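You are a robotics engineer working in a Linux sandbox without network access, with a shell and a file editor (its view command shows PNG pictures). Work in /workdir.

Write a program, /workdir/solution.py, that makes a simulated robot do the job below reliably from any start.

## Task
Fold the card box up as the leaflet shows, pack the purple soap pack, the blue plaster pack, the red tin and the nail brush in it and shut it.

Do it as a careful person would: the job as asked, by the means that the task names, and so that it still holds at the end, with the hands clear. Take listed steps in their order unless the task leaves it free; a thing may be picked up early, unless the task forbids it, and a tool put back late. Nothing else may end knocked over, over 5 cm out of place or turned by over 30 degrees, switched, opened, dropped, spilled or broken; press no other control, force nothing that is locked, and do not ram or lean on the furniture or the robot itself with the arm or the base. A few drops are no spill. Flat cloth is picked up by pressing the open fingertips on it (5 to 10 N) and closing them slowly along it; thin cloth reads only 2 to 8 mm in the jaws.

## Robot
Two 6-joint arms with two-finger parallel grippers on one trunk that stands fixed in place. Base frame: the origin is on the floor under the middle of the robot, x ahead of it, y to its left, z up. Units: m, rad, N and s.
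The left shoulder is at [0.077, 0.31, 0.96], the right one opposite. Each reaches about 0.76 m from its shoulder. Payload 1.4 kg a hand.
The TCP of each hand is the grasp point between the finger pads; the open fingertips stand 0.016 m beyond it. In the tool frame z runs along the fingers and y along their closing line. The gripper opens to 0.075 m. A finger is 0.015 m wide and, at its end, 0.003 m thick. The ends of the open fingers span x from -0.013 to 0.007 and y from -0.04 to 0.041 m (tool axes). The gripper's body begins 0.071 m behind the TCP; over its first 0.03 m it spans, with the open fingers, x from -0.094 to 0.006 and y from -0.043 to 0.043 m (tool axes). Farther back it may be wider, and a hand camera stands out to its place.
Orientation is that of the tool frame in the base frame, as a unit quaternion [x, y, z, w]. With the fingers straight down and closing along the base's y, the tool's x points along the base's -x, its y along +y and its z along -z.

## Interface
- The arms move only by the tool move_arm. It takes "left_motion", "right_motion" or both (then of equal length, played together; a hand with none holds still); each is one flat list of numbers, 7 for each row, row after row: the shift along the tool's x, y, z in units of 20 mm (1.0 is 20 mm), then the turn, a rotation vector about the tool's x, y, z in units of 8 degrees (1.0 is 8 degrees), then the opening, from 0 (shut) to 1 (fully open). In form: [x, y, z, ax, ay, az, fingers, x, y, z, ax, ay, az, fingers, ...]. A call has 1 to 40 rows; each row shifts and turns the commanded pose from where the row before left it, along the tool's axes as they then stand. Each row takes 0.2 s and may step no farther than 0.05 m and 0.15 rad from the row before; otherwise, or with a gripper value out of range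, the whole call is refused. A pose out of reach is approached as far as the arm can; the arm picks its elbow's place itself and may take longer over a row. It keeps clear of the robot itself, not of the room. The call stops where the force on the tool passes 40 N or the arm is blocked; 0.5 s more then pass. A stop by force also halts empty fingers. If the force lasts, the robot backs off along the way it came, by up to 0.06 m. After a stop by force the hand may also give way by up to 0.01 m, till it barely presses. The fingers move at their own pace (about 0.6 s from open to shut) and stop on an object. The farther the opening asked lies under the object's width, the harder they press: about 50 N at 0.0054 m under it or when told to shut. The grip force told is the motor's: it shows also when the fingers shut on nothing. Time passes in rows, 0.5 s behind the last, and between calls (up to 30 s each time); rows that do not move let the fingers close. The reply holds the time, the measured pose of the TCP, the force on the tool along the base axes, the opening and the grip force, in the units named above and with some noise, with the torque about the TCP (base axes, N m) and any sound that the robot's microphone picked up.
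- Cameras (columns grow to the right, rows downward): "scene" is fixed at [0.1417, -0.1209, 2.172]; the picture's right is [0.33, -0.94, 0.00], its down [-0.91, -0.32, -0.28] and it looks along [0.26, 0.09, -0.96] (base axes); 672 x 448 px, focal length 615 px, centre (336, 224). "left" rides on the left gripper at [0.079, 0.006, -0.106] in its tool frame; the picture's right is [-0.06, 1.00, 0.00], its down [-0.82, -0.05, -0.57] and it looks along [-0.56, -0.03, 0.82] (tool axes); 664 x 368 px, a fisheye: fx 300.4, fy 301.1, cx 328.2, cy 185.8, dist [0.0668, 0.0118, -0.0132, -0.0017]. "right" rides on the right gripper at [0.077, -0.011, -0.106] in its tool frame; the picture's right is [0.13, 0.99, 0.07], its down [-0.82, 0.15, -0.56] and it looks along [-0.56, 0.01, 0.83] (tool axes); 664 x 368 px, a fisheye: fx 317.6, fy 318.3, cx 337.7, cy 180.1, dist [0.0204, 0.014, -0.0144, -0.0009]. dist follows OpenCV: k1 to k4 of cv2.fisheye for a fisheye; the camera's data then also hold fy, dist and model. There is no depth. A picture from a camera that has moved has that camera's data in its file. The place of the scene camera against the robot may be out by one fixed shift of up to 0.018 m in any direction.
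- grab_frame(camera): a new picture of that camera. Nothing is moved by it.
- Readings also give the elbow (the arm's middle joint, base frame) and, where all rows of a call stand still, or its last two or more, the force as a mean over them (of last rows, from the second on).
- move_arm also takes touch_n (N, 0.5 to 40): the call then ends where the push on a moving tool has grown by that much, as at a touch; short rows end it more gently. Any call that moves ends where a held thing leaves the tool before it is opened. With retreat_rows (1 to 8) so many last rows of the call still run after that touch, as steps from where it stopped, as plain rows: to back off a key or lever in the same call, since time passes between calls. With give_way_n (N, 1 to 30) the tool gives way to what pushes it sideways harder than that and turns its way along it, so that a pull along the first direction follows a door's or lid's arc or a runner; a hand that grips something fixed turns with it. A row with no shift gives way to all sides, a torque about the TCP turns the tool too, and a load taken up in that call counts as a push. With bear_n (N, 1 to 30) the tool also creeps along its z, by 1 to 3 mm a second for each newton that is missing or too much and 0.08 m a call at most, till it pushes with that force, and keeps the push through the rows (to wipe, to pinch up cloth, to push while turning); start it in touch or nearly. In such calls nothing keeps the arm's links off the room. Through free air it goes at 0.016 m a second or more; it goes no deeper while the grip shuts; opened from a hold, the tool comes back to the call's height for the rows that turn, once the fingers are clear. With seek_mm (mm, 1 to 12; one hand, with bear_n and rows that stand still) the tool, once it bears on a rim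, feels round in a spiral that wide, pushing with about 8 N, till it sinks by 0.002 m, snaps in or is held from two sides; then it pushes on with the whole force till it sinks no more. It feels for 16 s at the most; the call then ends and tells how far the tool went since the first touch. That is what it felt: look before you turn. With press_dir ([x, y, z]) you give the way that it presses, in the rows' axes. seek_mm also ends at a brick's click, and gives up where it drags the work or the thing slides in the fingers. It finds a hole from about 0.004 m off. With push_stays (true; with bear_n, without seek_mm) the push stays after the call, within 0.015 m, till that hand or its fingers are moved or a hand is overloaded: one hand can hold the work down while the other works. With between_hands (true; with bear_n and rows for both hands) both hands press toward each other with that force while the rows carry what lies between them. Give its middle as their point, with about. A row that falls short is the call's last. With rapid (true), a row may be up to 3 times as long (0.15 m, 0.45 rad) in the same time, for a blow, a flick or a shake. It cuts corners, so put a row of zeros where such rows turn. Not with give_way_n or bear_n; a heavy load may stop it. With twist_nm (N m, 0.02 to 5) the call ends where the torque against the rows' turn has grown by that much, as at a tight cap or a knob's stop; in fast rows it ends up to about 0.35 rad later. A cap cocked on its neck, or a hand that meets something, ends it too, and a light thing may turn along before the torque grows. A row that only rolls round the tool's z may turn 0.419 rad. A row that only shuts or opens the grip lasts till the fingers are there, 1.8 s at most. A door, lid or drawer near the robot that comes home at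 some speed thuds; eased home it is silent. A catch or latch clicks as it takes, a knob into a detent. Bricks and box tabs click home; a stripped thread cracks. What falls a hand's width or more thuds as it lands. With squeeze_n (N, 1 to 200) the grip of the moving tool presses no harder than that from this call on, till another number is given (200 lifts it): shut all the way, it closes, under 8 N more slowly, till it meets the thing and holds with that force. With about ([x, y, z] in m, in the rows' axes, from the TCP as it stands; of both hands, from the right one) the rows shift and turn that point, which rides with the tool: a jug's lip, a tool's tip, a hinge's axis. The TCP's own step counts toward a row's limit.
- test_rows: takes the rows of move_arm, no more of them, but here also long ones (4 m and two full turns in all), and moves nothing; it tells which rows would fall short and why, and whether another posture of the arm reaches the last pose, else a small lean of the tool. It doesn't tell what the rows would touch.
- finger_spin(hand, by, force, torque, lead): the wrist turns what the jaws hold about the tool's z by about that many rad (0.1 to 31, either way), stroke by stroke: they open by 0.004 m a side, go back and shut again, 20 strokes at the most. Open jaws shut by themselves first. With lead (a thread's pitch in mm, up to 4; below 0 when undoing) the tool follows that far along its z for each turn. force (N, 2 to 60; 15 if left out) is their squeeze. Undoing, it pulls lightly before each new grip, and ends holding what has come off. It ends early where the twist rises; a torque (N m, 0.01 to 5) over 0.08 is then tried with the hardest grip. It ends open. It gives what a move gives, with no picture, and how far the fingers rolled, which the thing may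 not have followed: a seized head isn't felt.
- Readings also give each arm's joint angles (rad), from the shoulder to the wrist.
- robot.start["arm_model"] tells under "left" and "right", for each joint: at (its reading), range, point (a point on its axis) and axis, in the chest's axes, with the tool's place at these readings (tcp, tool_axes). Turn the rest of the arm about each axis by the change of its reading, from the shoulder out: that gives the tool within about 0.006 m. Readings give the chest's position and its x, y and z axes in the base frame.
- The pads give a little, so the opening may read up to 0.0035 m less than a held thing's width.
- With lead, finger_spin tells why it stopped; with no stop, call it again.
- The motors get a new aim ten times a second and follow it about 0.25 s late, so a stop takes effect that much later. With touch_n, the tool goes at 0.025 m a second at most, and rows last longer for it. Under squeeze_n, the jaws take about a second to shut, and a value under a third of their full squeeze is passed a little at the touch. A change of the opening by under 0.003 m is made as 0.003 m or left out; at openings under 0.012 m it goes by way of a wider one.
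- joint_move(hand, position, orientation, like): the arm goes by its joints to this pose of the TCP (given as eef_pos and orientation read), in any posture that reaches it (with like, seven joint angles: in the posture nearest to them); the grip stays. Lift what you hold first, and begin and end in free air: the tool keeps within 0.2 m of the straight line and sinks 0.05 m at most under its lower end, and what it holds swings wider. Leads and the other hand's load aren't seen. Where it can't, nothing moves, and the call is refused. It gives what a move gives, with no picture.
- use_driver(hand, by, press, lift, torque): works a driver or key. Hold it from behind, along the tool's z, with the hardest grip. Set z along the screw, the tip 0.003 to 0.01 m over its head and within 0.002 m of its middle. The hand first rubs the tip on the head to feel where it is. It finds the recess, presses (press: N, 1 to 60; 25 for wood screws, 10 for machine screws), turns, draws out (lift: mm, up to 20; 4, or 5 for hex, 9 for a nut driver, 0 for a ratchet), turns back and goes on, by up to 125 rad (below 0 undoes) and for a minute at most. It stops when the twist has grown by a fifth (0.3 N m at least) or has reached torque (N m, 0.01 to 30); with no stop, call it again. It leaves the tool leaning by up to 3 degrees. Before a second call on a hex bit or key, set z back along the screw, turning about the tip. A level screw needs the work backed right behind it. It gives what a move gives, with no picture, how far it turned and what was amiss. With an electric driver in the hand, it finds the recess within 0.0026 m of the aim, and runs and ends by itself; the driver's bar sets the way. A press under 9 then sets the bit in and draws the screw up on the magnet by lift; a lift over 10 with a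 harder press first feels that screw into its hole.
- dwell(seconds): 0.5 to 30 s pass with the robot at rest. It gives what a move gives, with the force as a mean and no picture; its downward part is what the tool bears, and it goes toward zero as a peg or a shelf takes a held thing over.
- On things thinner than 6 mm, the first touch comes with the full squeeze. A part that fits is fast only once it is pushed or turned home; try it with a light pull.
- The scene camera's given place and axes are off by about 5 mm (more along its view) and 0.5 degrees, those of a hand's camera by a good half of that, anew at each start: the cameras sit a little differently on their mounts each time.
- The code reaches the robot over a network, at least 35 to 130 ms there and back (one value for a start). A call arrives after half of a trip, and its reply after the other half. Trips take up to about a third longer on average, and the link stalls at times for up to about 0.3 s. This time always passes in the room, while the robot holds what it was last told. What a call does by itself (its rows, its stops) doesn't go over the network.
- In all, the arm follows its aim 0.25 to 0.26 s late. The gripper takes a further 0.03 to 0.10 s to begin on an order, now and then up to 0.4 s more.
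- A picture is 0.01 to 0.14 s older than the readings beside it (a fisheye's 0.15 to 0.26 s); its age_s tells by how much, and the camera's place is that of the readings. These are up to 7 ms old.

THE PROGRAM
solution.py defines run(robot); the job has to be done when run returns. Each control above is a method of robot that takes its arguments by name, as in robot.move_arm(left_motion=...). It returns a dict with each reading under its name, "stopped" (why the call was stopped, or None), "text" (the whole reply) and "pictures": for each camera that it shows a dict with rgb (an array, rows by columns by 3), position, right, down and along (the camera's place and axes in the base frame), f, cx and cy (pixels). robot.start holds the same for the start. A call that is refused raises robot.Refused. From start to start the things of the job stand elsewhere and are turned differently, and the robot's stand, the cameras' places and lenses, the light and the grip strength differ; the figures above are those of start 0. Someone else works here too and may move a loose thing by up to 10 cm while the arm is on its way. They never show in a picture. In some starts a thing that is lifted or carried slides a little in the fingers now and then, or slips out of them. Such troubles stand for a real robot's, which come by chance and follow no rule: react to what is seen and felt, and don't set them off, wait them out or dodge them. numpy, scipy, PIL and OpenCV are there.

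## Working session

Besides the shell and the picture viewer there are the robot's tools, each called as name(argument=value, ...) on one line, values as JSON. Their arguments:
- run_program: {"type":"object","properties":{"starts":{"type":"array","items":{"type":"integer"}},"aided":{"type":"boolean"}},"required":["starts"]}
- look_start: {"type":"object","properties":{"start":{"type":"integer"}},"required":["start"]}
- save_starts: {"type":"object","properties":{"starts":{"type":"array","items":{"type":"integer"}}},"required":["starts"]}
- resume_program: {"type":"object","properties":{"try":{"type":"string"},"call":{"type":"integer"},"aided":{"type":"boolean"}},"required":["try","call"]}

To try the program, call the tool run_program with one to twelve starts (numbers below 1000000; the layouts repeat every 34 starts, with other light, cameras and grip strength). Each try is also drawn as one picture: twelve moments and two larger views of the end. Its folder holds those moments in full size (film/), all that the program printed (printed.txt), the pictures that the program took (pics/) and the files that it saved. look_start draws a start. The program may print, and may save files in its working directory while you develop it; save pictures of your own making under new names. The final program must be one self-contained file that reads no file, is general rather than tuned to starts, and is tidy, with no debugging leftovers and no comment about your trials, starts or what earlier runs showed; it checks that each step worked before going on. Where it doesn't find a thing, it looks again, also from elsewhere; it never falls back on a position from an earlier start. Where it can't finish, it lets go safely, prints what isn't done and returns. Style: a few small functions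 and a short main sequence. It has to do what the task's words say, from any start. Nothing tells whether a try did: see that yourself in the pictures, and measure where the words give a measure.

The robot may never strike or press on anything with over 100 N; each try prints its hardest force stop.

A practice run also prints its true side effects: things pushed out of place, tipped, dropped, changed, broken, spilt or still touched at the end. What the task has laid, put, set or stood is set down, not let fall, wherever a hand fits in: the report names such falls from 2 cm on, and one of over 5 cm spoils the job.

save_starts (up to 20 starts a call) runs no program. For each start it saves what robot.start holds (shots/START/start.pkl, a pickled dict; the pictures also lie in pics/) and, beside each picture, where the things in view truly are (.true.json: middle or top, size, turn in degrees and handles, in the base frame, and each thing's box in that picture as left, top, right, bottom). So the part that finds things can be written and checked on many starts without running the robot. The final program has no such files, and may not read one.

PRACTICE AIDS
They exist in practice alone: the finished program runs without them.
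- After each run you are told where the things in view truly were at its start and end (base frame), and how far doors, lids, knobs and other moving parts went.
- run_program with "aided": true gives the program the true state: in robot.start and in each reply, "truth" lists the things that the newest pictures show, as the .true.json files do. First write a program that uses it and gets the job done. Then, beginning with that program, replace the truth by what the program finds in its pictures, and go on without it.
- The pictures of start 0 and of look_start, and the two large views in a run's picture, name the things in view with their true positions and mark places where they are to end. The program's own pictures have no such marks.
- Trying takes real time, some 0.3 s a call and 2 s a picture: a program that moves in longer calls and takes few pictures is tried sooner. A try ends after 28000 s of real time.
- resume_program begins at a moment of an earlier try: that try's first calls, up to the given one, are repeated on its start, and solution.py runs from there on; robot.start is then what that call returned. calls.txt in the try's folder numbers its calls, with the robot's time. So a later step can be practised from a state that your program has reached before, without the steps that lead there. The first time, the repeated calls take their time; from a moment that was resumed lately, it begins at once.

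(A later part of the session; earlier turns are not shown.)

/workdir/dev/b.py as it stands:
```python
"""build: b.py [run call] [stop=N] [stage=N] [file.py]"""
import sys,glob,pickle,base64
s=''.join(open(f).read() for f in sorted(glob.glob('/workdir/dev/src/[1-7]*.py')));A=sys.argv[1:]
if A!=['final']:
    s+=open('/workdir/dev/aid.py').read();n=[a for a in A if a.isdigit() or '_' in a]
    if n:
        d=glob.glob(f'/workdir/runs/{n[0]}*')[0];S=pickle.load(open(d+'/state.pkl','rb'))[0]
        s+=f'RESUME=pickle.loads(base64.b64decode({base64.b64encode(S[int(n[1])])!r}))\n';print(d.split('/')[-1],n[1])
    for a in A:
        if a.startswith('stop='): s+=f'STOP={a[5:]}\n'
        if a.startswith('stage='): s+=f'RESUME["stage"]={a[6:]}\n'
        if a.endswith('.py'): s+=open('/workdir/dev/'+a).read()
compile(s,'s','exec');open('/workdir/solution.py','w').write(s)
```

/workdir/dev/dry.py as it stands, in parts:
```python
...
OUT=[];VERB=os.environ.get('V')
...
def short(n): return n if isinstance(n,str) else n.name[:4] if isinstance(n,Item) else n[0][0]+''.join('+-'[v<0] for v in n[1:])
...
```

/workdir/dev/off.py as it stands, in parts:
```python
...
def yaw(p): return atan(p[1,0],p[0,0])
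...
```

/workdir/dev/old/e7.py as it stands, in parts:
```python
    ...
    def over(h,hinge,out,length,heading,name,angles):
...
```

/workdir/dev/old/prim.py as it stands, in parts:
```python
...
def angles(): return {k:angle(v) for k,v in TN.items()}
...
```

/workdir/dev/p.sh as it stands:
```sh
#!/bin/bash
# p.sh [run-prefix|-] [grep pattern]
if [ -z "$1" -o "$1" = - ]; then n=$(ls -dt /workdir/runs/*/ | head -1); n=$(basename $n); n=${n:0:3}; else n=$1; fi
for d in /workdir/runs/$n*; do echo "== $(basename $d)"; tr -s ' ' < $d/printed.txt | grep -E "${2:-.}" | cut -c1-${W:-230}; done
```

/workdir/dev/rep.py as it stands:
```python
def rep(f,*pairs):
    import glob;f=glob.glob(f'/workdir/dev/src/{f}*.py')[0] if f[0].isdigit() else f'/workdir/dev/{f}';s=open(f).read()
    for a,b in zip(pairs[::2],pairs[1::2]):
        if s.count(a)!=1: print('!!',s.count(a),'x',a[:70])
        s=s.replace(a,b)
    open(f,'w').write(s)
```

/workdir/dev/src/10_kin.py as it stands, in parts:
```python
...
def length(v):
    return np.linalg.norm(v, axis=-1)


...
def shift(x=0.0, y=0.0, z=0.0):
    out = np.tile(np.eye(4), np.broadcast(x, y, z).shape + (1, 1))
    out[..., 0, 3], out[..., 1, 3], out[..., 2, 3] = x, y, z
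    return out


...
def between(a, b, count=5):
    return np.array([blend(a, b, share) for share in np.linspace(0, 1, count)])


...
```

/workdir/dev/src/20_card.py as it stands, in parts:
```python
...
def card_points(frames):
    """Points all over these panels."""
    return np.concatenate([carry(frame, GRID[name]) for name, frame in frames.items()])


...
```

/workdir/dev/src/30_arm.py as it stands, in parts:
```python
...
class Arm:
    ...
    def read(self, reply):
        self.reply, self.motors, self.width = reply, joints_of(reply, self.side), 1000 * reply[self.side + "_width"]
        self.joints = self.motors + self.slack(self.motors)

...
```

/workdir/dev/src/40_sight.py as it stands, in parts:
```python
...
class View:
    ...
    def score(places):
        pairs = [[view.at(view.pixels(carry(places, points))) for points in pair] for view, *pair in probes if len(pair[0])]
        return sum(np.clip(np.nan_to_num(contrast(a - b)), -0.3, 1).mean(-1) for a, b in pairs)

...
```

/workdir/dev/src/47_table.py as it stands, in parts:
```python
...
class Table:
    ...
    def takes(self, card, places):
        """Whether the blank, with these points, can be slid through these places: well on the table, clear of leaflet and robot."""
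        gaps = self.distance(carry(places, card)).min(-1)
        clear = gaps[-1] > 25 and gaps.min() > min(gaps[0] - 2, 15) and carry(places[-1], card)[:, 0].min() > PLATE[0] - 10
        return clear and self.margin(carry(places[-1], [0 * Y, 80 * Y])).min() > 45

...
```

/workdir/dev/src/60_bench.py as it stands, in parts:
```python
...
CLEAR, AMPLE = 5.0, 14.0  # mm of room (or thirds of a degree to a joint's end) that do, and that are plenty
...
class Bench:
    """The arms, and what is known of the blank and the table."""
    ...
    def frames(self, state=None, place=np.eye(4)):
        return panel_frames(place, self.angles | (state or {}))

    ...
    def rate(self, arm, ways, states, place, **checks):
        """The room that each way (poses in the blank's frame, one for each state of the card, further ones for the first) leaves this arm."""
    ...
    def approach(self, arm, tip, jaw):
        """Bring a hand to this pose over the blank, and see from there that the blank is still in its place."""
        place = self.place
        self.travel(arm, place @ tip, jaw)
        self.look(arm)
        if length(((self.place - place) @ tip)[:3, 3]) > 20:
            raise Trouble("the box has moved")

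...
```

```bash
cd /workdir/dev; cat > /tmp/ed.py <<'E'
from rep import rep
rep('40','''    for state in [angles] + [angles | {"tilt": 1 - angles["tilt"]}] * (15 < angles["back"] < 60):''','''    for state in [angles, angles | {"tilt": 1 - angles["tilt"]}] if 15 < angles["back"] < 60 else [angles]:''')
E
./py /tmp/ed.py; sed -i 's/CHEAT=1/CHEAT=0/' aid.py; ./py b.py 082 785; cat dry.py d.sh
```

```text
082_start84 785
"""kinematic dry run of the whole job on layouts; look is a no-op"""
exec(open("/workdir/dev/off.py").read())
import traceback
class Mock:
    class Refused(Exception): pass
    def __init__(s,n):
        s.start=shot(n)[0];s.T={h:tip_of(s.start,h)@inverse(TIP) for h in SIDE};s.r=dict(s.start);s.r['text']='';s.sq=200;s.t=0;s.calls=0;s.w={h:.075 for h in SIDE}
    def move_arm(s,**kw):
        s.r=dict(s.r);s.sq=kw.get('squeeze_n',s.sq);s.calls+=1
        for h in SIDE:
            rows=np.reshape(kw.get(h+'_motion',[]),(-1,7));s.t+=.2*len(rows)+.3
            for row in rows:
                s.T[h]=s.T[h]@nudge(row[:3]*20,row[3:6]*8);s.r[h+'_width']=row[6]*.075 if row[6] else .0025 if s.sq>20 else (.047 if s.w[h]>.074 else .033) if s.sq==8 else .042
                if row[6]: s.w[h]=row[6]*.075
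            if kw and not len(rows): continue
            j=solve_joints(h,s.T[h]@TIP);g=SIDE[h];a=B.arms[h=='right']
            if kw and abs(j-a.goal).max()<25: j=a.goal-a.slack(a.goal)
            s.r[h+'_joint angles']=np.radians([-g*j[0],j[1],0,j[2]+90,j[3]+90,g*j[4]+90,g*j[5]]);s.r[h+'_eef_pos']=s.T[h][:3,3]/1e3;s.r[h+'_orientation']=Rotation.from_matrix(s.T[h][:3,:3]).as_quat()
        return s.r
    def dwell(s,seconds): s.t+=seconds;return s.r
    def joint_move(s,hand,position,orientation,**k): return s.r
OUT=[];VERB=os.environ.get('V')
def say(*a): OUT.append(' '.join(map(str,a)))
def short(n): return n if isinstance(n,str) else n.name[:4] if isinstance(n,Item) else n[0][0]+''.join('+-'[v<0] for v in n[1:])
def survey(b):
    global B;B=b;o=bench_of(N);b.place,b.table,b.items=o.place,o.table,o.items
    for it in b.items:
        if it.place is None: it.place=shift(400,-520,b.place[2,3]-1.5);it.size=np.array(it.size)
        it.last=it.place
    for a in b.arms: a.move(*(step(tip,JAW) for tip in a.tip(np.linspace(a.goal,TUCKED,16))))
    b.park()
def find_items(b,items):
    for it in items: it.place=it.last
LOOKS=0
def look(b,*a):
    global LOOKS;LOOKS+=1
Bench.look=look;Item.measure=lambda *a:True
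def wrapf(name,f):
    g=globals()[name]
    def h(*a,**k): return f(g,*a,**k)
    globals()[name]=h
def _sl(g,b,p): say(f'[{CUR}>{p[0,3]:.0f},{p[1,3]:.0f}/{yaw(p):.0f}]');g(b,p)
def _as(g,b,it,p): g(b,it,p);it.last=it.place;say(f'({short(it)} {it.place[0,3]:.0f},{it.place[1,3]:.0f})' if VERB else f'({short(it)})')
def until(b,done,task,stroke,*args):
    global CUR;CUR=stroke.__name__[:5]+(' '+short(args[0]) if args else '')
    if not done() or stroke is flatten: clear_table(b,[b.place]);stroke(b,*args)
wrapf('slide',_sl);wrapf('set_aside',_as)
_tr=Bench.travel;_mv=Arm.move
def move(a,*p,**k):
    if k.get('pace')==45:
        r=B.room(a,a.solve(np.array([s[0] for s in p]))[0],B.place,avoid=a.other.balls(a.other.joints))
        if r.min()<0: say(f'!room {CUR} {r[0]:.0f} {r.min():.0f} {r[-1]:.0f}')
    _mv(a,*p,**k)
Arm.move=move
if VERB:
    _ch=Bench.choose
    def ch(b,*a,**k): p=_ch(b,*a,**k);say('\n',CUR,p.arm.side[0],p.option,round(p.score),'' if p.pin is None else p.pin[:3,3]);return p
    Bench.choose=ch
Bench.withdraw=lambda b:say('FAIL',CUR,[f'{f.name}' for f in traceback.extract_tb(sys.exc_info()[2])][-4:],sys.exc_info()[1])
import io,contextlib
if __name__=='__main__':
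  for N in map(int,sys.argv[1:]):
    OUT.clear();LOOKS=0;CUR='';t0=time.time();m=Mock(N)
    with contextlib.redirect_stdout(io.StringIO()):
        try: run(m)
        except Exception: say('CRASH',CUR,[(f.name,f.lineno) for f in traceback.extract_tb(sys.exc_info()[2])][-3:],repr(sys.exc_info()[1])[:100])
    print(N,f'{time.time()-t0:.0f}s',*([f'robot {m.t:.0f}s calls {m.calls} looks {LOOKS}'] if VERB else []),*OUT,flush=True)
#!/bin/bash
cd /workdir/dev; export OMP_NUM_THREADS=1; (seq 0 33 | xargs -P2 -n2 python3 dry.py) | sort -n > /tmp/dry.txt
```

resume_program(try="082_start84", call=785, aided=true)

```text
start 84: the program ran to its end; ended at 1836 s after 41 calls; force stops 0; side effects: none; picture: runs/084_start84/film.png
truly, at the start (base frame, m): card box middle [0.412, -0.129, 0.742], turned 1.0 degrees; purple soap pack middle [0.484, 0.269, 0.752], turned 66.0 degrees; card box inside top [0.412, -0.127, 0.744], turned 1.0 degrees; blue plaster pack middle [0.373, -0.433, 0.75], turned -16.0 degrees; red tin middle [0.596, 0.329, 0.75], turned -70.0 degrees; nail brush middle [0.553, -0.408, 0.752], turned 9.0 degrees; card box wall top middle [0.414, -0.265, 0.742], turned to -0.0 degrees (shut 90.0, open 0.0); card box inner wall middle [0.414, -0.294, 0.742], turned to -0.0 degrees (shut 90.0, open 0.0); card box front wall middle [0.413, -0.236, 0.742], turned to -0.0 degrees (shut 90.0, open 0.0); card box left front ear middle [0.291, -0.238, 0.742], turned to -0.0 degrees (shut 90.0, open 0.0); card box left side middle [0.29, -0.131, 0.742], turned to 0.0 degrees (shut 90.0, open 0.0); card box right front ear middle [0.535, -0.235, 0.742], turned to -0.0 degrees (shut 90.0, open 0.0); card box right side middle [0.534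, -0.128, 0.742], turned to 0.0 degrees (shut 90.0, open 0.0); card box back wall middle [0.411, -0.022, 0.742], turned to -0.0 degrees (shut 90.0, open 0.0); card box left back ear middle [0.289, -0.024, 0.742], turned to 0.0 degrees (shut 90.0, open 0.0); card box lid flap middle [0.408, 0.178, 0.742], turned to 0.0 degrees (shut 90.0, open 0.0)
truly, at the end (base frame, m): card box wall top middle [0.449, -0.13, 0.794], turned to 80.7 degrees (shut 90.0, open 0.0)
truly, parts that move: card box wall top turns from 90 (shut) to 0 (open) degrees: -0 at the start, -0 to 80.7 on the way, 80.7 at the end; card box inner wall turns from 90 (shut) to 0 (open) degrees: -0 at the start, -0 to 98.4 on the way, 98.4 at the end; card box front wall turns from 90 (shut) to 0 (open) degrees: -0 at the start, -0 to 89.6 on the way, 89.5 at the end; card box left front ear turns from 90 (shut) to 0 (open) degrees: -0 at the start, -0 to -0 on the way, -0 at the end; card box left side turns from 90 (shut) to 0 (open) degrees: 0 at the start, 0 to 91.2 on the way, 91.2 at the end; card box right front ear turns from 90 (shut) to 0 (open) degrees: -0 at the start, -0 to -0 on the way, -0 at the end; card box right side turns from 90 (shut) to 0 (open) degrees: 0 at the start, 0 to 88.7 on the way, 88.7 at the end; card box back wall turns from 90 (shut) to 0 (open) degrees: -0 at the start, -0 to 90.6 on the way, 87.9 at the end
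```

```bash
cd /workdir/dev; W=170 ./p.sh - .
```

```text
== 084_start84
RESUMED #786 box=452,-48/-3 fr=90 ri=81 in=98 ba=31 fl=65 s+=89 w+=104 e++=94 e+-=90 s-=91 w-=104 e-+=90 e--=90 173.3813403632074
STAGE 25 shut t1737 #787 box=452,-48/-3 fr=90 ri=81 in=98 ba=31 fl=65 s+=89 w+=104 e++=94 e+-=90 s-=91 w-=104 e-+=90 e--=90
 chose swing_lid l 70 -20 1 sc14 0s
 chose swing_lid r 35 0 60 sc14 0s
 travel #788 soap=402,-66,755/-93 plas=486,-79,753/-3 tin=501,-9,753/-119 nail=428,0,755/-2 |r -1,-129,148 e-1,-3,-2 F1,1,0 w0.0
 look #792 moved -2,1/-0 z743.7 err 1,3/0.4 1s
 look #797 moved -1,-1/-0 z745.0 err 0,2/0.3 1s
 swing_lid #798 |r -6,-88,22 e-6,-2,-3 F0,1,-1 w0.0
 swing_lid #799 box=452,-50/-4 ba=64 li=3 soap=403,-67,755/-93 plas=487,-82,753/-3 tin=502,-11,753/-120 nail=429,-1,755/-3 |l -3,142,66 e-3,1,-3 F1,-1,0 w73.3
 swing_lid #800 box=452,-50/-3 ba=91 li=21 w+=103 w-=103 e-+=94 |l -2,69,75 e-2,-2,5 F1,-3,0 w73.3 |r -6,-88,22 e-6,-2,-3 F0,4,-1 w0.0
 swing_lid #801 box=455,-50/-5t2 li=39 soap=405,-66,757/-94t2 plas=488,-83,755/-4t2 tin=505,-12,757/-121t2 nail=432,-1,758/-4t2 |l 4,60,73 e4,-2,8 F0,-4,-2 w73.1 |r -5,-8
 swing_lid #802 box=455,-50/-5 li=55 soap=405,-66,755/-94 plas=488,-83,753/-4 tin=505,-12,753/-121 nail=432,-1,755/-4 |l 3,55,62 e3,-2,3 F0,-4,-2 w73.3 |r -5,-88,21 e-5,-
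 swing_lid #803 |l 4,55,63 e4,-2,4 F0,0,-3 w73.3 |r -5,-88,21 e-5,-2,-4 F0,0,0 w0.0
 swing_lid #804 plas=488,-82,753/-4 |r -2,-124,145 e-2,2,-5 F1,-2,2 w0.0
 chose tuck_flap r 15 -1 sc14 0s
 travel #805 li=56 |r -4,-40,149 e-4,0,-6 F0,0,2 w59.8
 look #809 moved 5,-3/-2 z744.3 err 2,0/0.2 li=60(56) e-+=89(94) 1s
 tuck_flap #810 li=63 |r -5,-54,108 e-5,2,-1 F1,0,-1 w59.8 |l -6,60,60 e1,0,0 F0,0,1 w73.3
 tuck_flap #811 ba=90 li=66 fl=112 |r -2,-29,91 e-2,4,2 F1,4,-2 w60.1 |l -8,58,60 e-1,-2,0 F-1,-2,2 w73.3
 tuck_flap #812 li=74 |r -2,-31,75 e-2,6,-1 F0,3,1 w60.1 |l -8,58,60 e-1,-2,0 F-1,-2,2 w73.3
 tuck_flap #813 li=80 |r -2,-33,62 e-2,6,-2 F0,2,1 w59.8 |l -8,58,60 e-1,-2,0 F-1,-2,2 w73.6
 tuck_flap #814 fl=104 |r 0,-36,61 e0,7,0 F0,2,-6 w66.6 |l -8,58,60 e-1,-2,0 F-1,0,2 w73.3
 tuck_flap #815 box=455,-51/-4 ba=89 li=82 fl=94 soap=405,-67,755/-94 |r 1,-35,67 e1,12,-2 F0,0,-2 w73.6 |l -8,58,60 e-1,-2,0 F-1,0,2 w73.3
 tuck_flap #816 ba=88 li=89 fl=90 |r 1,-31,67 e1,15,-9 F0,0,2 w73.6 |l -8,58,60 e-1,-2,0 F-1,0,2 w73.3
 tuck_flap #817 ba=90 li=93 fl=87 |r 1,-33,58 e1,15,-2 F0,0,-5 w73.6 |l -9,56,60 e-2,-4,0 F-1,1,3 w73.3
 tuck_flap #819 ba=89 soap=405,-68,755/-94 |r -5,-43,104 e-5,5,-6 F1,-1,1 w73.6 |l -8,59,60 e-1,-1,0 F-1,1,2 w73.3
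 release #820 box=455,-52/-4 ba=88 |l -28,96,102 e0,-1,0 F-1,2,2 w73.3
 look #826 moved -1,-2/0 z745.3 li~91 err 1,0/-0.4 e++=88(94) e-+=88(94) 1s
END t1836 #826 box=455,-52/-4 fr=90 ri=81 in=98 ba=88 li=93 fl=87 s+=89 w+=103 e++=94 e+-=90 s-=91 w-=103 e-+=94 e--=90
 
```

View /workdir/runs/084_start84/film.png

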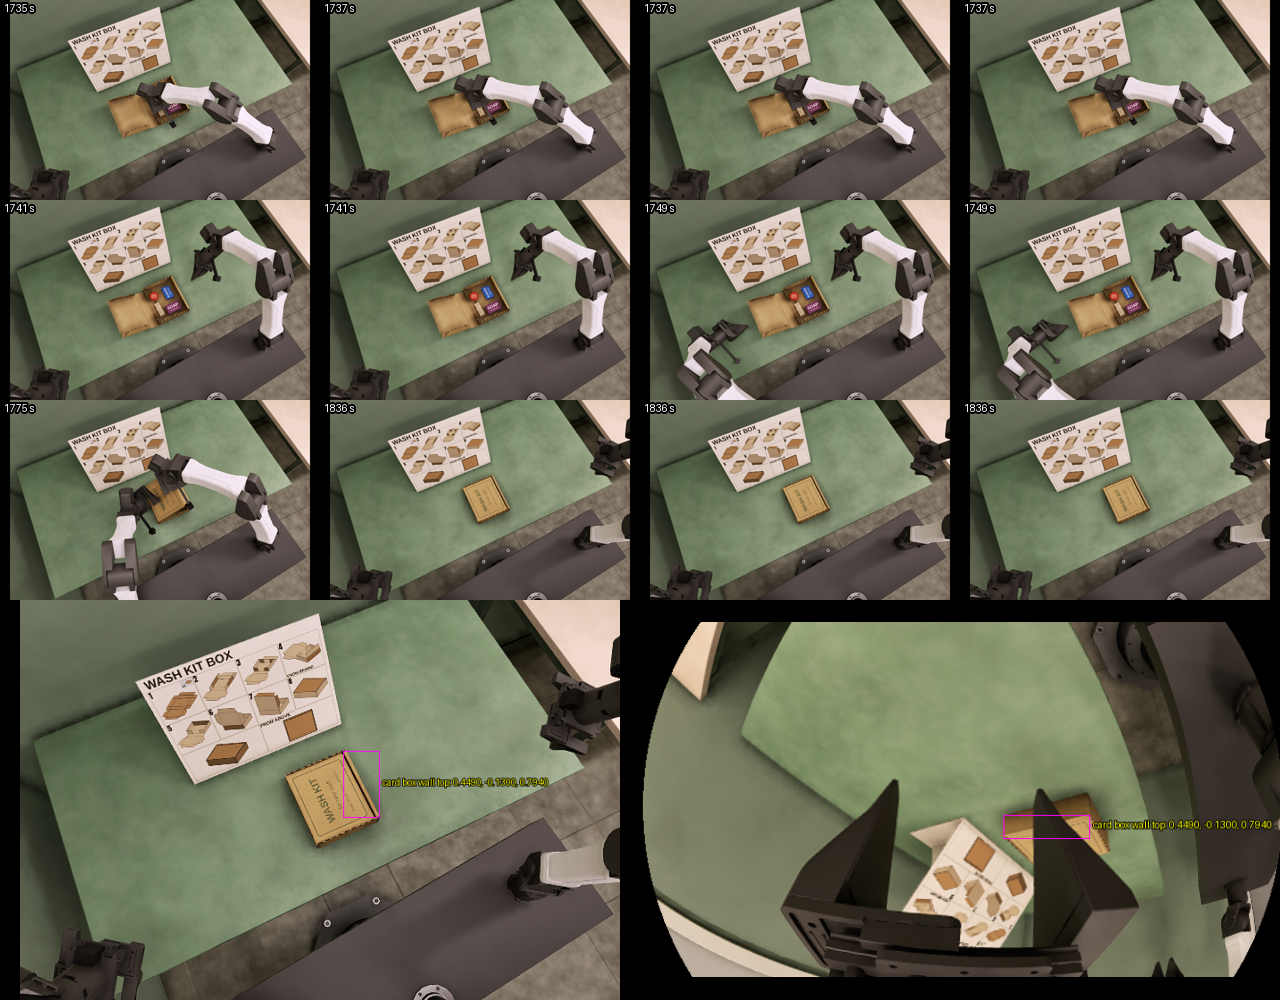

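```bash
cd /workdir/dev; ./py b.py; cp /workdir/solution.py /tmp/sol_dev.py; (timeout 560 ./py dry.py 3 & timeout 560 ./py dry.py 5; wait)
```

```text
3 41s (nail) [crack s+>400,-90/-6] [tip_o s->460,-60/2] (plas) [fold_ e-->420,-60/-6] !room roll_ 14 -3 8 [tip_o back>440,-120/26] [twist flap>420,-60/2] [flatt w->400,-60/-14] [pack soap>440,-60/10]
```

```bash
cd /workdir/dev; cat > /tmp/d5.py <<'E'
import sys,signal,traceback
def h(*a): 
    print(OUT);traceback.print_stack(limit=14);sys.exit()
signal.signal(signal.SIGALRM,h);signal.alarm(150)
sys.argv=['x','5']
exec(open('/workdir/dev/dry.py').read().replace("with contextlib.redirect_stdout(io.StringIO()):","if 1:"))
E
./py /tmp/d5.py 2>&1 | cut -c1-200 | tail -32
```

```text
  File "/workdir/dev/src/79_main.py", line 64, in run
    fold_lid(bench)
  File "/workdir/dev/src/79_main.py", line 51, in fold_lid
    fold(bench, flatten, wing, 86, 155)
  File "/workdir/dev/src/79_main.py", line 26, in fold
    until(bench, lambda: bench.angles[name] >= least, f"fold {name}", stroke, name, *args)
  File "<string>", line 46, in until
  File "/workdir/dev/src/72_fold.py", line 108, in flatten
    plan = bench.choose(options, way, states, lambda _, heading, slope, slant: abs(heading) / 30 - slope / 15 + abs(slant) / 12,
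  File "/workdir/dev/src/60_bench.py", line 118, in choose
    slide(self, self.better_place(lambda place: best(place).score))
  File "/workdir/dev/src/60_bench.py", line 132, in better_place
    best = max(best, (score(place), place), key=lambda pair: pair[0])
  File "/workdir/dev/src/60_bench.py", line 118, in <lambda>
    slide(self, self.better_place(lambda place: best(place).score))
  File "/workdir/dev/src/60_bench.py", line 110, in best
    room, pin = self.find_pin(arm.other, spots, states, place, arm.balls(arm.solve(place @ ways[k])[0]))
  File "/workdir/dev/src/60_bench.py", line 88, in find_pin
    self.rate(arm, shift(z=80 - spot[0][2, 3]) @ tips, [{}], place))
  File "/workdir/dev/src/60_bench.py", line 76, in rate
    score[ok] = np.minimum(score[ok], self.room(arm, joints[ok, k], place, state, **checks))
  File "/workdir/dev/src/60_bench.py", line 60, in room
    raised = {k: f for k, f in self.frames(state).items() if carry(f, OUTLINE[k])[:, 2].max() > 6}
    def _amax(a, axis=None, out=None, keepdims=False,
  File "/tmp/d5.py", line 3, in h
    print(OUT);traceback.print_stack(limit=14);sys.exit()
['[crack s->380,60/178]', '(soap)', '(plas)', '[tip_o s+>460,60/178]', '[fold_ e++>420,60/170]', '[fold_ e+->380,60/178]', '[tip_o front>420,60/162]', '!room roll_ 18 -12 6', '[tip_o back>440,120/154]
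```

```bash
cd /workdir/dev; cat > /tmp/d5.py <<'E'
import sys,signal,traceback,pickle
sys.argv=['x','5']
s=open('/workdir/dev/dry.py').read().replace("with contextlib.redirect_stdout(io.StringIO()):","if 1:")
a=s.index("if __name__")
exec(s[:a])
_bp=Bench.better_place
def bp(b,score):
    if 'w' not in CUR[5:]: return _bp(b,score)
    n=[0]
    print(CUR,{short(k):round(float(v)) for k,v in b.angles.items()})
    def sc(p):
        t=time.time();r=score(p);n[0]+=1;print(f'{p[0,3]:.0f},{p[1,3]:.0f}/{yaw(p):.0f}:{r:.0f}({time.time()-t:.1f})',end=' ')
        if n[0]>40: sys.exit()
        return r
    return _bp(b,sc)
Bench.better_place=bp
exec(s[a:])
E
timeout 400 ./py /tmp/d5.py 2>&1 | cut -c1-1500 | tail -32; cat /tmp/dry.txt | sed -n '1,9p' | cut -c1-300
```

```text
flatt w+ {'bottom': 0, 'front': 90, 'rim': 82, 'inner': 97, 'back': 41, 'lid': 0, 'flap': 68, 's+': 90, 'w+': 44, 'e++': 83, 'e+-': 90, 's-': 90, 'w-': 67, 'e-+': 83, 'e--': 90, 'tilt': 0}
420,60/170:6(1.1) 420,60/178:3(1.0) 440,60/170:0(1.0) 400,60/178:0(1.0) 400,60/170:0(0.0) 420,60/162:0(0.0) 440,60/162:0(0.7) 440,60/178:3(0.9) 400,60/-174:5(1.0) 420,60/-174:4(0.9) 420,30/170:5(0.8) 420,90/170:6(1.2) 420,90/178:5(1.1) 420,30/178:0(0.9) 400,60/162:0(0.0) 400,90/178:7(1.1) 440,30/170:5(0.9) 380,60/178:0(0.0) 440,90/170:0(1.1) 460,60/162:0(1.0) 400,30/178:3(0.9) 440,30/162:0(0.0) 420,30/162:0(0.0) 380,60/-174:7(1.0) 460,60/170:0(0.9) 400,30/170:0(0.0) 400,90/170:0(0.0) 420,90/162:0(0.0) 440,60/-174:7(0.9) 440,90/178:2(1.1) 440,90/162:3(1.0) 440,60/154:0(0.0) 440,30/178:0(0.8) 400,90/-174:6(1.1) 400,30/-174:0(0.9) 420,90/-174:4(1.1) 420,30/-174:0(0.9) 420,60/154:0(0.0) 380,60/170:0(0.0) 460,60/154:0(0.0) 460,30/162:0(1.0) 
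```

```bash
cd /workdir/dev; cat > /tmp/ed.py <<'E'
from rep import rep
rep('60','''    def find_pin(self''','''    def over(self, tips):
        """These poses at one spot, raised clear of the card there."""
        card, spot = card_points(self.frames()), np.reshape(tips, (-1, 4, 4))[0, :3, 3]
        return shift(z=card[length((card - spot)[:, :2]) < 25, 2].max(initial=50) + 30 - spot[2]) @ tips

    def find_pin(self''','self.rate(arm, shift(z=80 - spot[0][2, 3]) @ tips, [{}], place))','self.rate(arm, self.over(tips), [{}], place))',
'''        card = card_points(self.frames())
        height = card[length(card[:, :2] - pin[:2, 3]) < 25, 2].max(initial=50)
        self.approach(arm, shift(z=height + 30 - pin[2, 3]) @ pin, 2)
''','''        self.approach(arm, self.over(pin), 2)
''','self.approach(arm, shift(z=80 - pin[2, 3]) @ pin, 40)','self.approach(arm, self.over(pin), 40)',
'''        best = CLEAR, None
        for place in places[np.argsort(remote)]:
            if self.table.takes(card, between(self.place, place)):
                best = max(best, (score(place), place), key=lambda pair: pair[0])
                if best[0] > AMPLE - 2:
                    break
''','''        best = CLEAR, None
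        for tried, place in enumerate(place for place in places[np.argsort(remote)] if self.table.takes(card, between(self.place, place))):
            best = max(best, (score(place), place), key=lambda pair: pair[0])
            if best[0] > max(AMPLE - 2 - tried / 20, CLEAR):
                break
''')
E
./py /tmp/ed.py; ./py b.py; sed -i 's/xargs -P2 -n2 python3/xargs -P2 -n1 timeout 400 python3/' d.sh; nohup ./d.sh >/dev/null 2>&1 &
```

```text
(no output)
```

run_program(starts=[105,107,108,111], aided=true)

```text
start 105: the program ran to its end; ended at 524 s after 239 calls; force stops 0; side effects: none; picture: runs/085_start105/film.png
truly, at the start (base frame, m): card box middle [0.517, -0.183, 0.748], turned 19.0 degrees; purple soap pack middle [0.429, -0.479, 0.757], turned 138.0 degrees; card box inside top [0.516, -0.181, 0.749], turned 19.0 degrees; blue plaster pack middle [0.651, 0.197, 0.757], turned 67.0 degrees; red tin middle [0.579, -0.468, 0.757], turned 16.0 degrees; nail brush middle [0.408, 0.197, 0.757], turned -131.0 degrees; card box left lid wing middle [0.342, -0.019, 0.748], turned to 0.0 degrees (shut 90.0, open 0.0); card box left side middle [0.401, -0.223, 0.748], turned to 0.0 degrees (shut 90.0, open 0.0); card box lid flap middle [0.417, 0.107, 0.748], turned to 0.0 degrees (shut 90.0, open 0.0); card box left back ear middle [0.366, -0.122, 0.748], turned to 0.0 degrees (shut 90.0, open 0.0); card box lid middle [0.448, 0.015, 0.748], turned to 0.0 degrees (shut 90.0, open 0.0); card box left front ear middle [0.436, -0.324, 0.748], turned to -0.0 degrees (shut 90.0, open 0.0); card box back wall middle [0.482, -0.082, 0.748], turned to -0.0 degrees (shut 90.0, open 0.0); card box front wall middle [0.552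, -0.284, 0.748], turned to -0.0 degrees (shut 90.0, open 0.0); card box wall top middle [0.561, -0.312, 0.748], turned to -0.0 degrees (shut 90.0, open 0.0); card box right lid wing middle [0.553, 0.054, 0.748], turned to 0.0 degrees (shut 90.0, open 0.0)
truly, at the end (base frame, m): card box middle [0.364, -0.085, 0.748], turned -9.0 degrees; purple soap pack middle [0.429, -0.479, 0.757], turned 138.0 degrees; card box inside top [0.364, -0.083, 0.749], turned -9.0 degrees; blue plaster pack middle [0.651, 0.197, 0.757], turned 67.0 degrees; red tin middle [0.579, -0.468, 0.757], turned 16.0 degrees; nail brush middle [0.451, 0.452, 0.757], turned 0.0 degrees; card box inner wall middle [0.338, -0.247, 0.748], turned to -0.0 degrees (shut 90.0, open 0.0); card box wall top middle [0.343, -0.219, 0.748], turned to -0.0 degrees (shut 90.0, open 0.0); card box lid flap middle [0.412, 0.218, 0.748], turned to 0.0 degrees (shut 90.0, open 0.0); card box front wall middle [0.347, -0.191, 0.748], turned to 0.1 degrees (shut 90.0, open 0.0); card box right front ear middle [0.455, -0.208, 0.77], turned to 0.0 degrees (shut 90.0, open 0.0); card box left front ear middle [0.227, -0.172, 0.748], turned to -0.0 degrees (shut 90.0, open 0.0); card box left lid wing middle [0.287, 0.143, 0.748], turned to 0.0 degrees (shut 90.0, open 0.0)
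truly, parts that move: card box left lid wing turns from 90 (shut) to 0 (open) degrees: 0 at the start, 0 to 0 on the way, 0 at the end; card box left side turns from 90 (shut) to 0 (open) degrees: 0 at the start, 0 to 0 on the way, 0 at the end; card box lid flap turns from 90 (shut) to 0 (open) degrees: 0 at the start, 0 to 0 on the way, 0 at the end; card box left back ear turns from 90 (shut) to 0 (open) degrees: 0 at the start, 0 to 0 on the way, 0 at the end; card box lid turns from 90 (shut) to 0 (open) degrees: 0 at the start, 0 to 0 on the way, 0 at the end; card box left front ear turns from 90 (shut) to 0 (open) degrees: -0 at the start, -0 to -0 on the way, -0 at the end; card box back wall turns from 90 (shut) to 0 (open) degrees: -0 at the start, -0 to -0 on the way, -0 at the end; card box front wall turns from 90 (shut) to 0 (open) degrees: -0 at the start, -0 to 0.1 on the way, 0.1 at the end

start 107: the program ran to its end; ended at 1398 s after 595 calls; force stops 0; side effects: cw kit is still touched; picture: runs/085_start107/film.png
truly, at the start (base frame, m): card box middle [0.464, 0.107, 0.75], turned 160.0 degrees; purple soap pack middle [0.395, -0.317, 0.76], turned -148.0 degrees; card box inside top [0.463, 0.106, 0.751], turned 160.0 degrees; blue plaster pack middle [0.342, 0.362, 0.759], turned -127.0 degrees; red tin middle [0.346, 0.526, 0.759], turned 152.0 degrees; nail brush middle [0.583, -0.413, 0.759], turned -1.0 degrees; card box right front ear middle [0.385, 0.25, 0.75], turned to -0.0 degrees (shut 90.0, open 0.0); card box right lid wing middle [0.287, -0.055, 0.75], turned to 0.0 degrees (shut 90.0, open 0.0); card box lid middle [0.393, -0.09, 0.75], turned to 0.0 degrees (shut 90.0, open 0.0); card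 box lid flap middle [0.36, -0.181, 0.75], turned to 0.0 degrees (shut 90.0, open 0.0); card box right side middle [0.349, 0.149, 0.75], turned to 0.0 degrees (shut 90.0, open 0.0); card box right back ear middle [0.313, 0.048, 0.75], turned to 0.0 degrees (shut 90.0, open 0.0); card box wall top middle [0.51, 0.235, 0.75], turned to -0.0 degrees (shut 90.0, open 0.0); card box front wall middle [0.5, 0.208, 0.75], turned to -0.0 degrees (shut 90.0, open 0.0); card box back wall middle [0.427, 0.006, 0.75], turned to -0.0 degrees (shut 90.0, open 0.0); card box inner wall middle [0.519, 0.262, 0.75], turned to -0.0 degrees (shut 90.0, open 0.0)
truly, at the end (base frame, m): card box middle [0.429, 0.095, 0.75], turned 163.0 degrees; purple soap pack middle [0.374, -0.447, 0.76], turned 179.0 degrees; card box inside top [0.429, 0.093, 0.751], turned 163.0 degrees; blue plaster pack middle [0.482, 0.494, 0.759], turned 179.0 degrees; red tin middle [0.346, 0.526, 0.759], turned 152.0 degrees; nail brush middle [0.583, -0.413, 0.759], turned -1.0 degrees; card box inner wall middle [0.452, 0.166, 0.777], turned to 98.1 degrees (shut 90.0, open 0.0); card box front wall middle [0.454, 0.173, 0.776], turned to 89.5 degrees (shut 90.0, open 0.0); card box wall top middle [0.453, 0.17, 0.801], turned to 81.0 degrees (shut 90.0, open 0.0); card box right lid wing middle [0.271, -0.049, 0.832], turned to 36.9 degrees (shut 90.0, open 0.0); card box right side middle [0.338, 0.123, 0.776], turned to 91.5 degrees (shut 90.0, open 0.0); card box right back ear middle [0.342, 0.041, 0.775], turned to 91.8 degrees (shut 90.0, open 0.0); card box back wall middle [0.398, -0.003, 0.764], turned to 33.5 degrees (shut 90.0, open 0.0); card box left side middle [0.522, 0.066, 0.776],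 turned to 88.8 degrees (shut 90.0, open 0.0); card box right front ear middle [0.389, 0.19, 0.775], turned to 89.6 degrees (shut 90.0, open 0.0); card box left back ear middle [0.471, 0.0, 0.776], turned to 90.8 degrees (shut 90.0, open 0.0)
truly, parts that move: card box right front ear turns from 90 (shut) to 0 (open) degrees: -0 at the start, -18.6 to 147.2 on the way, 89.6 at the end; card box right lid wing turns from 90 (shut) to 0 (open) degrees: 0 at the start, 0 to 64.2 on the way, 36.9 at the end; card box lid turns from 90 (shut) to 0 (open) degrees: 0 at the start, -0.5 to 3.8 on the way, -0.5 at the end; card box lid flap turns from 90 (shut) to 0 (open) degrees: 0 at the start, 0 to 0 on the way, 0 at the end; card box right side turns from 90 (shut) to 0 (open) degrees: 0 at the start, 0 to 144.3 on the way, 91.5 at the end; card box right back ear turns from 90 (shut) to 0 (open) degrees: 0 at the start, -18.9 to 155.3 on the way, 91.8 at the end; card box wall top turns from 90 (shut) to 0 (open) degrees: -0 at the start, -0 to 94.9 on the way, 81 at the end; card box front wall turns from 90 (shut) to 0 (open) degrees: -0 at the start, -0 to 89.9 on the way, 89.5 at the end

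start 108: the program ran to its end; ended at 928 s after 404 calls; force stops 0; side effects: none; picture: runs/085_start108/film.png
truly, at the start (base frame, m): card box middle [0.492, -0.163, 0.746], turned -1.0 degrees; purple soap pack middle [0.463, -0.412, 0.756], turned 9.0 degrees; card box inside top [0.492, -0.161, 0.748], turned -1.0 degrees; blue plaster pack middle [0.456, 0.275, 0.755], turned -30.0 degrees; red tin middle [0.627, 0.299, 0.755], turned -129.0 degrees; nail brush middle [0.592, -0.463, 0.756], turned 90.0 degrees; card box left front ear middle [0.369, -0.269, 0.746], turned to -0.0 degrees (shut 90.0, open 0.0); card box inner wall middle [0.49, -0.328, 0.746], turned to -0.0 degrees (shut 90.0, open 0.0); card box wall top middle [0.491, -0.299, 0.746], turned to -0.0 degrees (shut 90.0, open 0.0); card box lid flap middle [0.495, 0.144, 0.746], turned to 0.0 degrees (shut 90.0, open 0.0); card box front wall middle [0.491, -0.27, 0.746], turned to -0.0 degrees (shut 90.0, open 0.0); card box left lid wing middle [0.382, 0.05, 0.746], turned to 0.0 degrees (shut 90.0, open 0.0)
truly, at the end (base frame, m): card box middle [0.429, 0.119, 0.746], turned -59.0 degrees; purple soap pack middle [0.486, -0.464, 0.756], turned 18.0 degrees; card box inside top [0.43, 0.12, 0.748], turned -59.0 degrees; blue plaster pack middle [0.512, 0.451, 0.755], turned 1.0 degrees; red tin middle [0.33, 0.459, 0.755], turned 157.0 degrees; nail brush middle [0.592, -0.463, 0.756], turned 90.0 degrees; card box left back ear middle [0.46, 0.276, 0.759], turned to 0.7 degrees (shut 90.0, open 0.0); card box left side middle [0.368, 0.222, 0.759], turned to 30.2 degrees (shut 90.0, open 0.0); card box left lid wing middle [0.557, 0.321, 0.757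], turned to 33.7 degrees (shut 90.0, open 0.0); card box left front ear middle [0.276, 0.167, 0.76], turned to 0.9 degrees (shut 90.0, open 0.0)
truly, parts that move: card box left front ear turns from 90 (shut) to 0 (open) degrees: -0 at the start, -0 to 1.1 on the way, 0.9 at the end; card box inner wall turns from 90 (shut) to 0 (open) degrees: -0 at the start, -0 to 0.1 on the way, 0.1 at the end; card box wall top turns from 90 (shut) to 0 (open) degrees: -0 at the start, -0 to -0 on the way, 0 at the end; card box lid flap turns from 90 (shut) to 0 (open) degrees: 0 at the start, 0 to 0 on the way, -0 at the end; card box front wall turns from 90 (shut) to 0 (open) degrees: -0 at the start, -0 to 0.2 on the way, -0 at the end; card box left lid wing turns from 90 (shut) to 0 (open) degrees: 0 at the start, 0 to 67.6 on the way, 33.7 at the end; card box lid turns from 90 (shut) to 0 (open) degrees: 0 at the start, 0 to 0 on the way, -0 at the end; card box left side turns from 90 (shut) to 0 (open) degrees: 0 at the start, 0 to 81 on the way, 30.2 at the end

start 111: the program ran to its end; ended at 1339 s after 540 calls; force stops 0; side effects: cw kit on the floor; picture: runs/085_start111/film.png
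truly, at the start (base frame, m): card box middle [0.498, -0.147, 0.737], turned -24.0 degrees; purple soap pack middle [0.451, 0.245, 0.747], turned -142.0 degrees; card box inside top [0.499, -0.146, 0.738], turned -24.0 degrees; blue plaster pack middle [0.421, -0.562, 0.745], turned -130.0 degrees; red tin middle [0.514, -0.422, 0.745], turned -118.0 degrees; nail brush middle [0.385, 0.098, 0.747], turned 122.0 degrees; card box left front ear middle [0.343, -0.197, 0.737], turned to -0.0 degrees (shut 90.0, open 0.0); card box inner wall middle [0.432, -0.298, 0.737], turned to -0.0 degrees (shut 90.0, open 0.0); card box wall top middle [0.444, -0.272, 0.737], turned to -0.0 degrees (shut 90.0, open 0.0); card box front wall middle [0.455, -0.246, 0.737], turned to -0.0 degrees (shut 90.0, open 0.0); card box left side middle [0.386, -0.099, 0.737], turned to 0.0 degrees (shut 90.0, open 0.0); card box left back ear middle [0.429, -0.001, 0.737], turned to 0.0 degrees (shut 90.0, open 0.0); card box left lid wing middle [0.48, 0.092, 0.737], turned to 0.0 degrees (shut 90.0, open 0.0); card box right front ear middle [0.567, -0.295, 0.737], turned to -0.0 degrees (shut 90.0, open 0.0); card box back wall middle [0.541, -0.049, 0.737], turned to -0.0 degrees (shut 90.0, open 0.0); card box right side middle [0.61, -0.196, 0.737], turned to 0.0 degrees (shut 90.0, open 0.0)
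truly, at the end (base frame, m): card box middle [0.054, -0.695, -0.003], turned -17.0 degrees; purple soap pack middle [0.506, 0.445, 0.747], turned 179.0 degrees; card box inside top [0.055, -0.694, -0.002], turned -17.0 degrees; blue plaster pack middle [0.421, -0.562, 0.745], turned -130.0 degrees; red tin middle [0.352, -0.488, 0.745], turned 146.0 degrees; nail brush middle [0.391, 0.451, 0.747], turned 179.0 degrees
truly, parts that move: card box left front ear turns from 90 (shut) to 0 (open) degrees: -0 at the start, -27.6 to 143.9 on the way, 89.4 at the end; card box inner wall turns from 90 (shut) to 0 (open) degrees: -0 at the start, -0 to 110 on the way, 86.7 at the end; card box wall top turns from 90 (shut) to 0 (open) degrees: -0 at the start, -0 to 103.4 on the way, 63.5 at the end; card box front wall turns from 90 (shut) to 0 (open) degrees: -0 at the start, -0 to 90 on the way, 87.4 at the end; card box left side turns from 90 (shut) to 0 (open) degrees: 0 at the start, 0 to 146.1 on the way, 88.3 at the end; card box left back ear turns from 90 (shut) to 0 (open) degrees: 0 at the start, -27.6 to 149.9 on the way, 73.4 at the end; card box left lid wing turns from 90 (shut) to 0 (open) degrees: 0 at the start, 0 to 67.2 on the way, 38.9 at the end; card box right front ear turns from 90 (shut) to 0 (open) degrees: -0 at the start, -6.7 to 142.4 on the way, 89.4 at the end
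```

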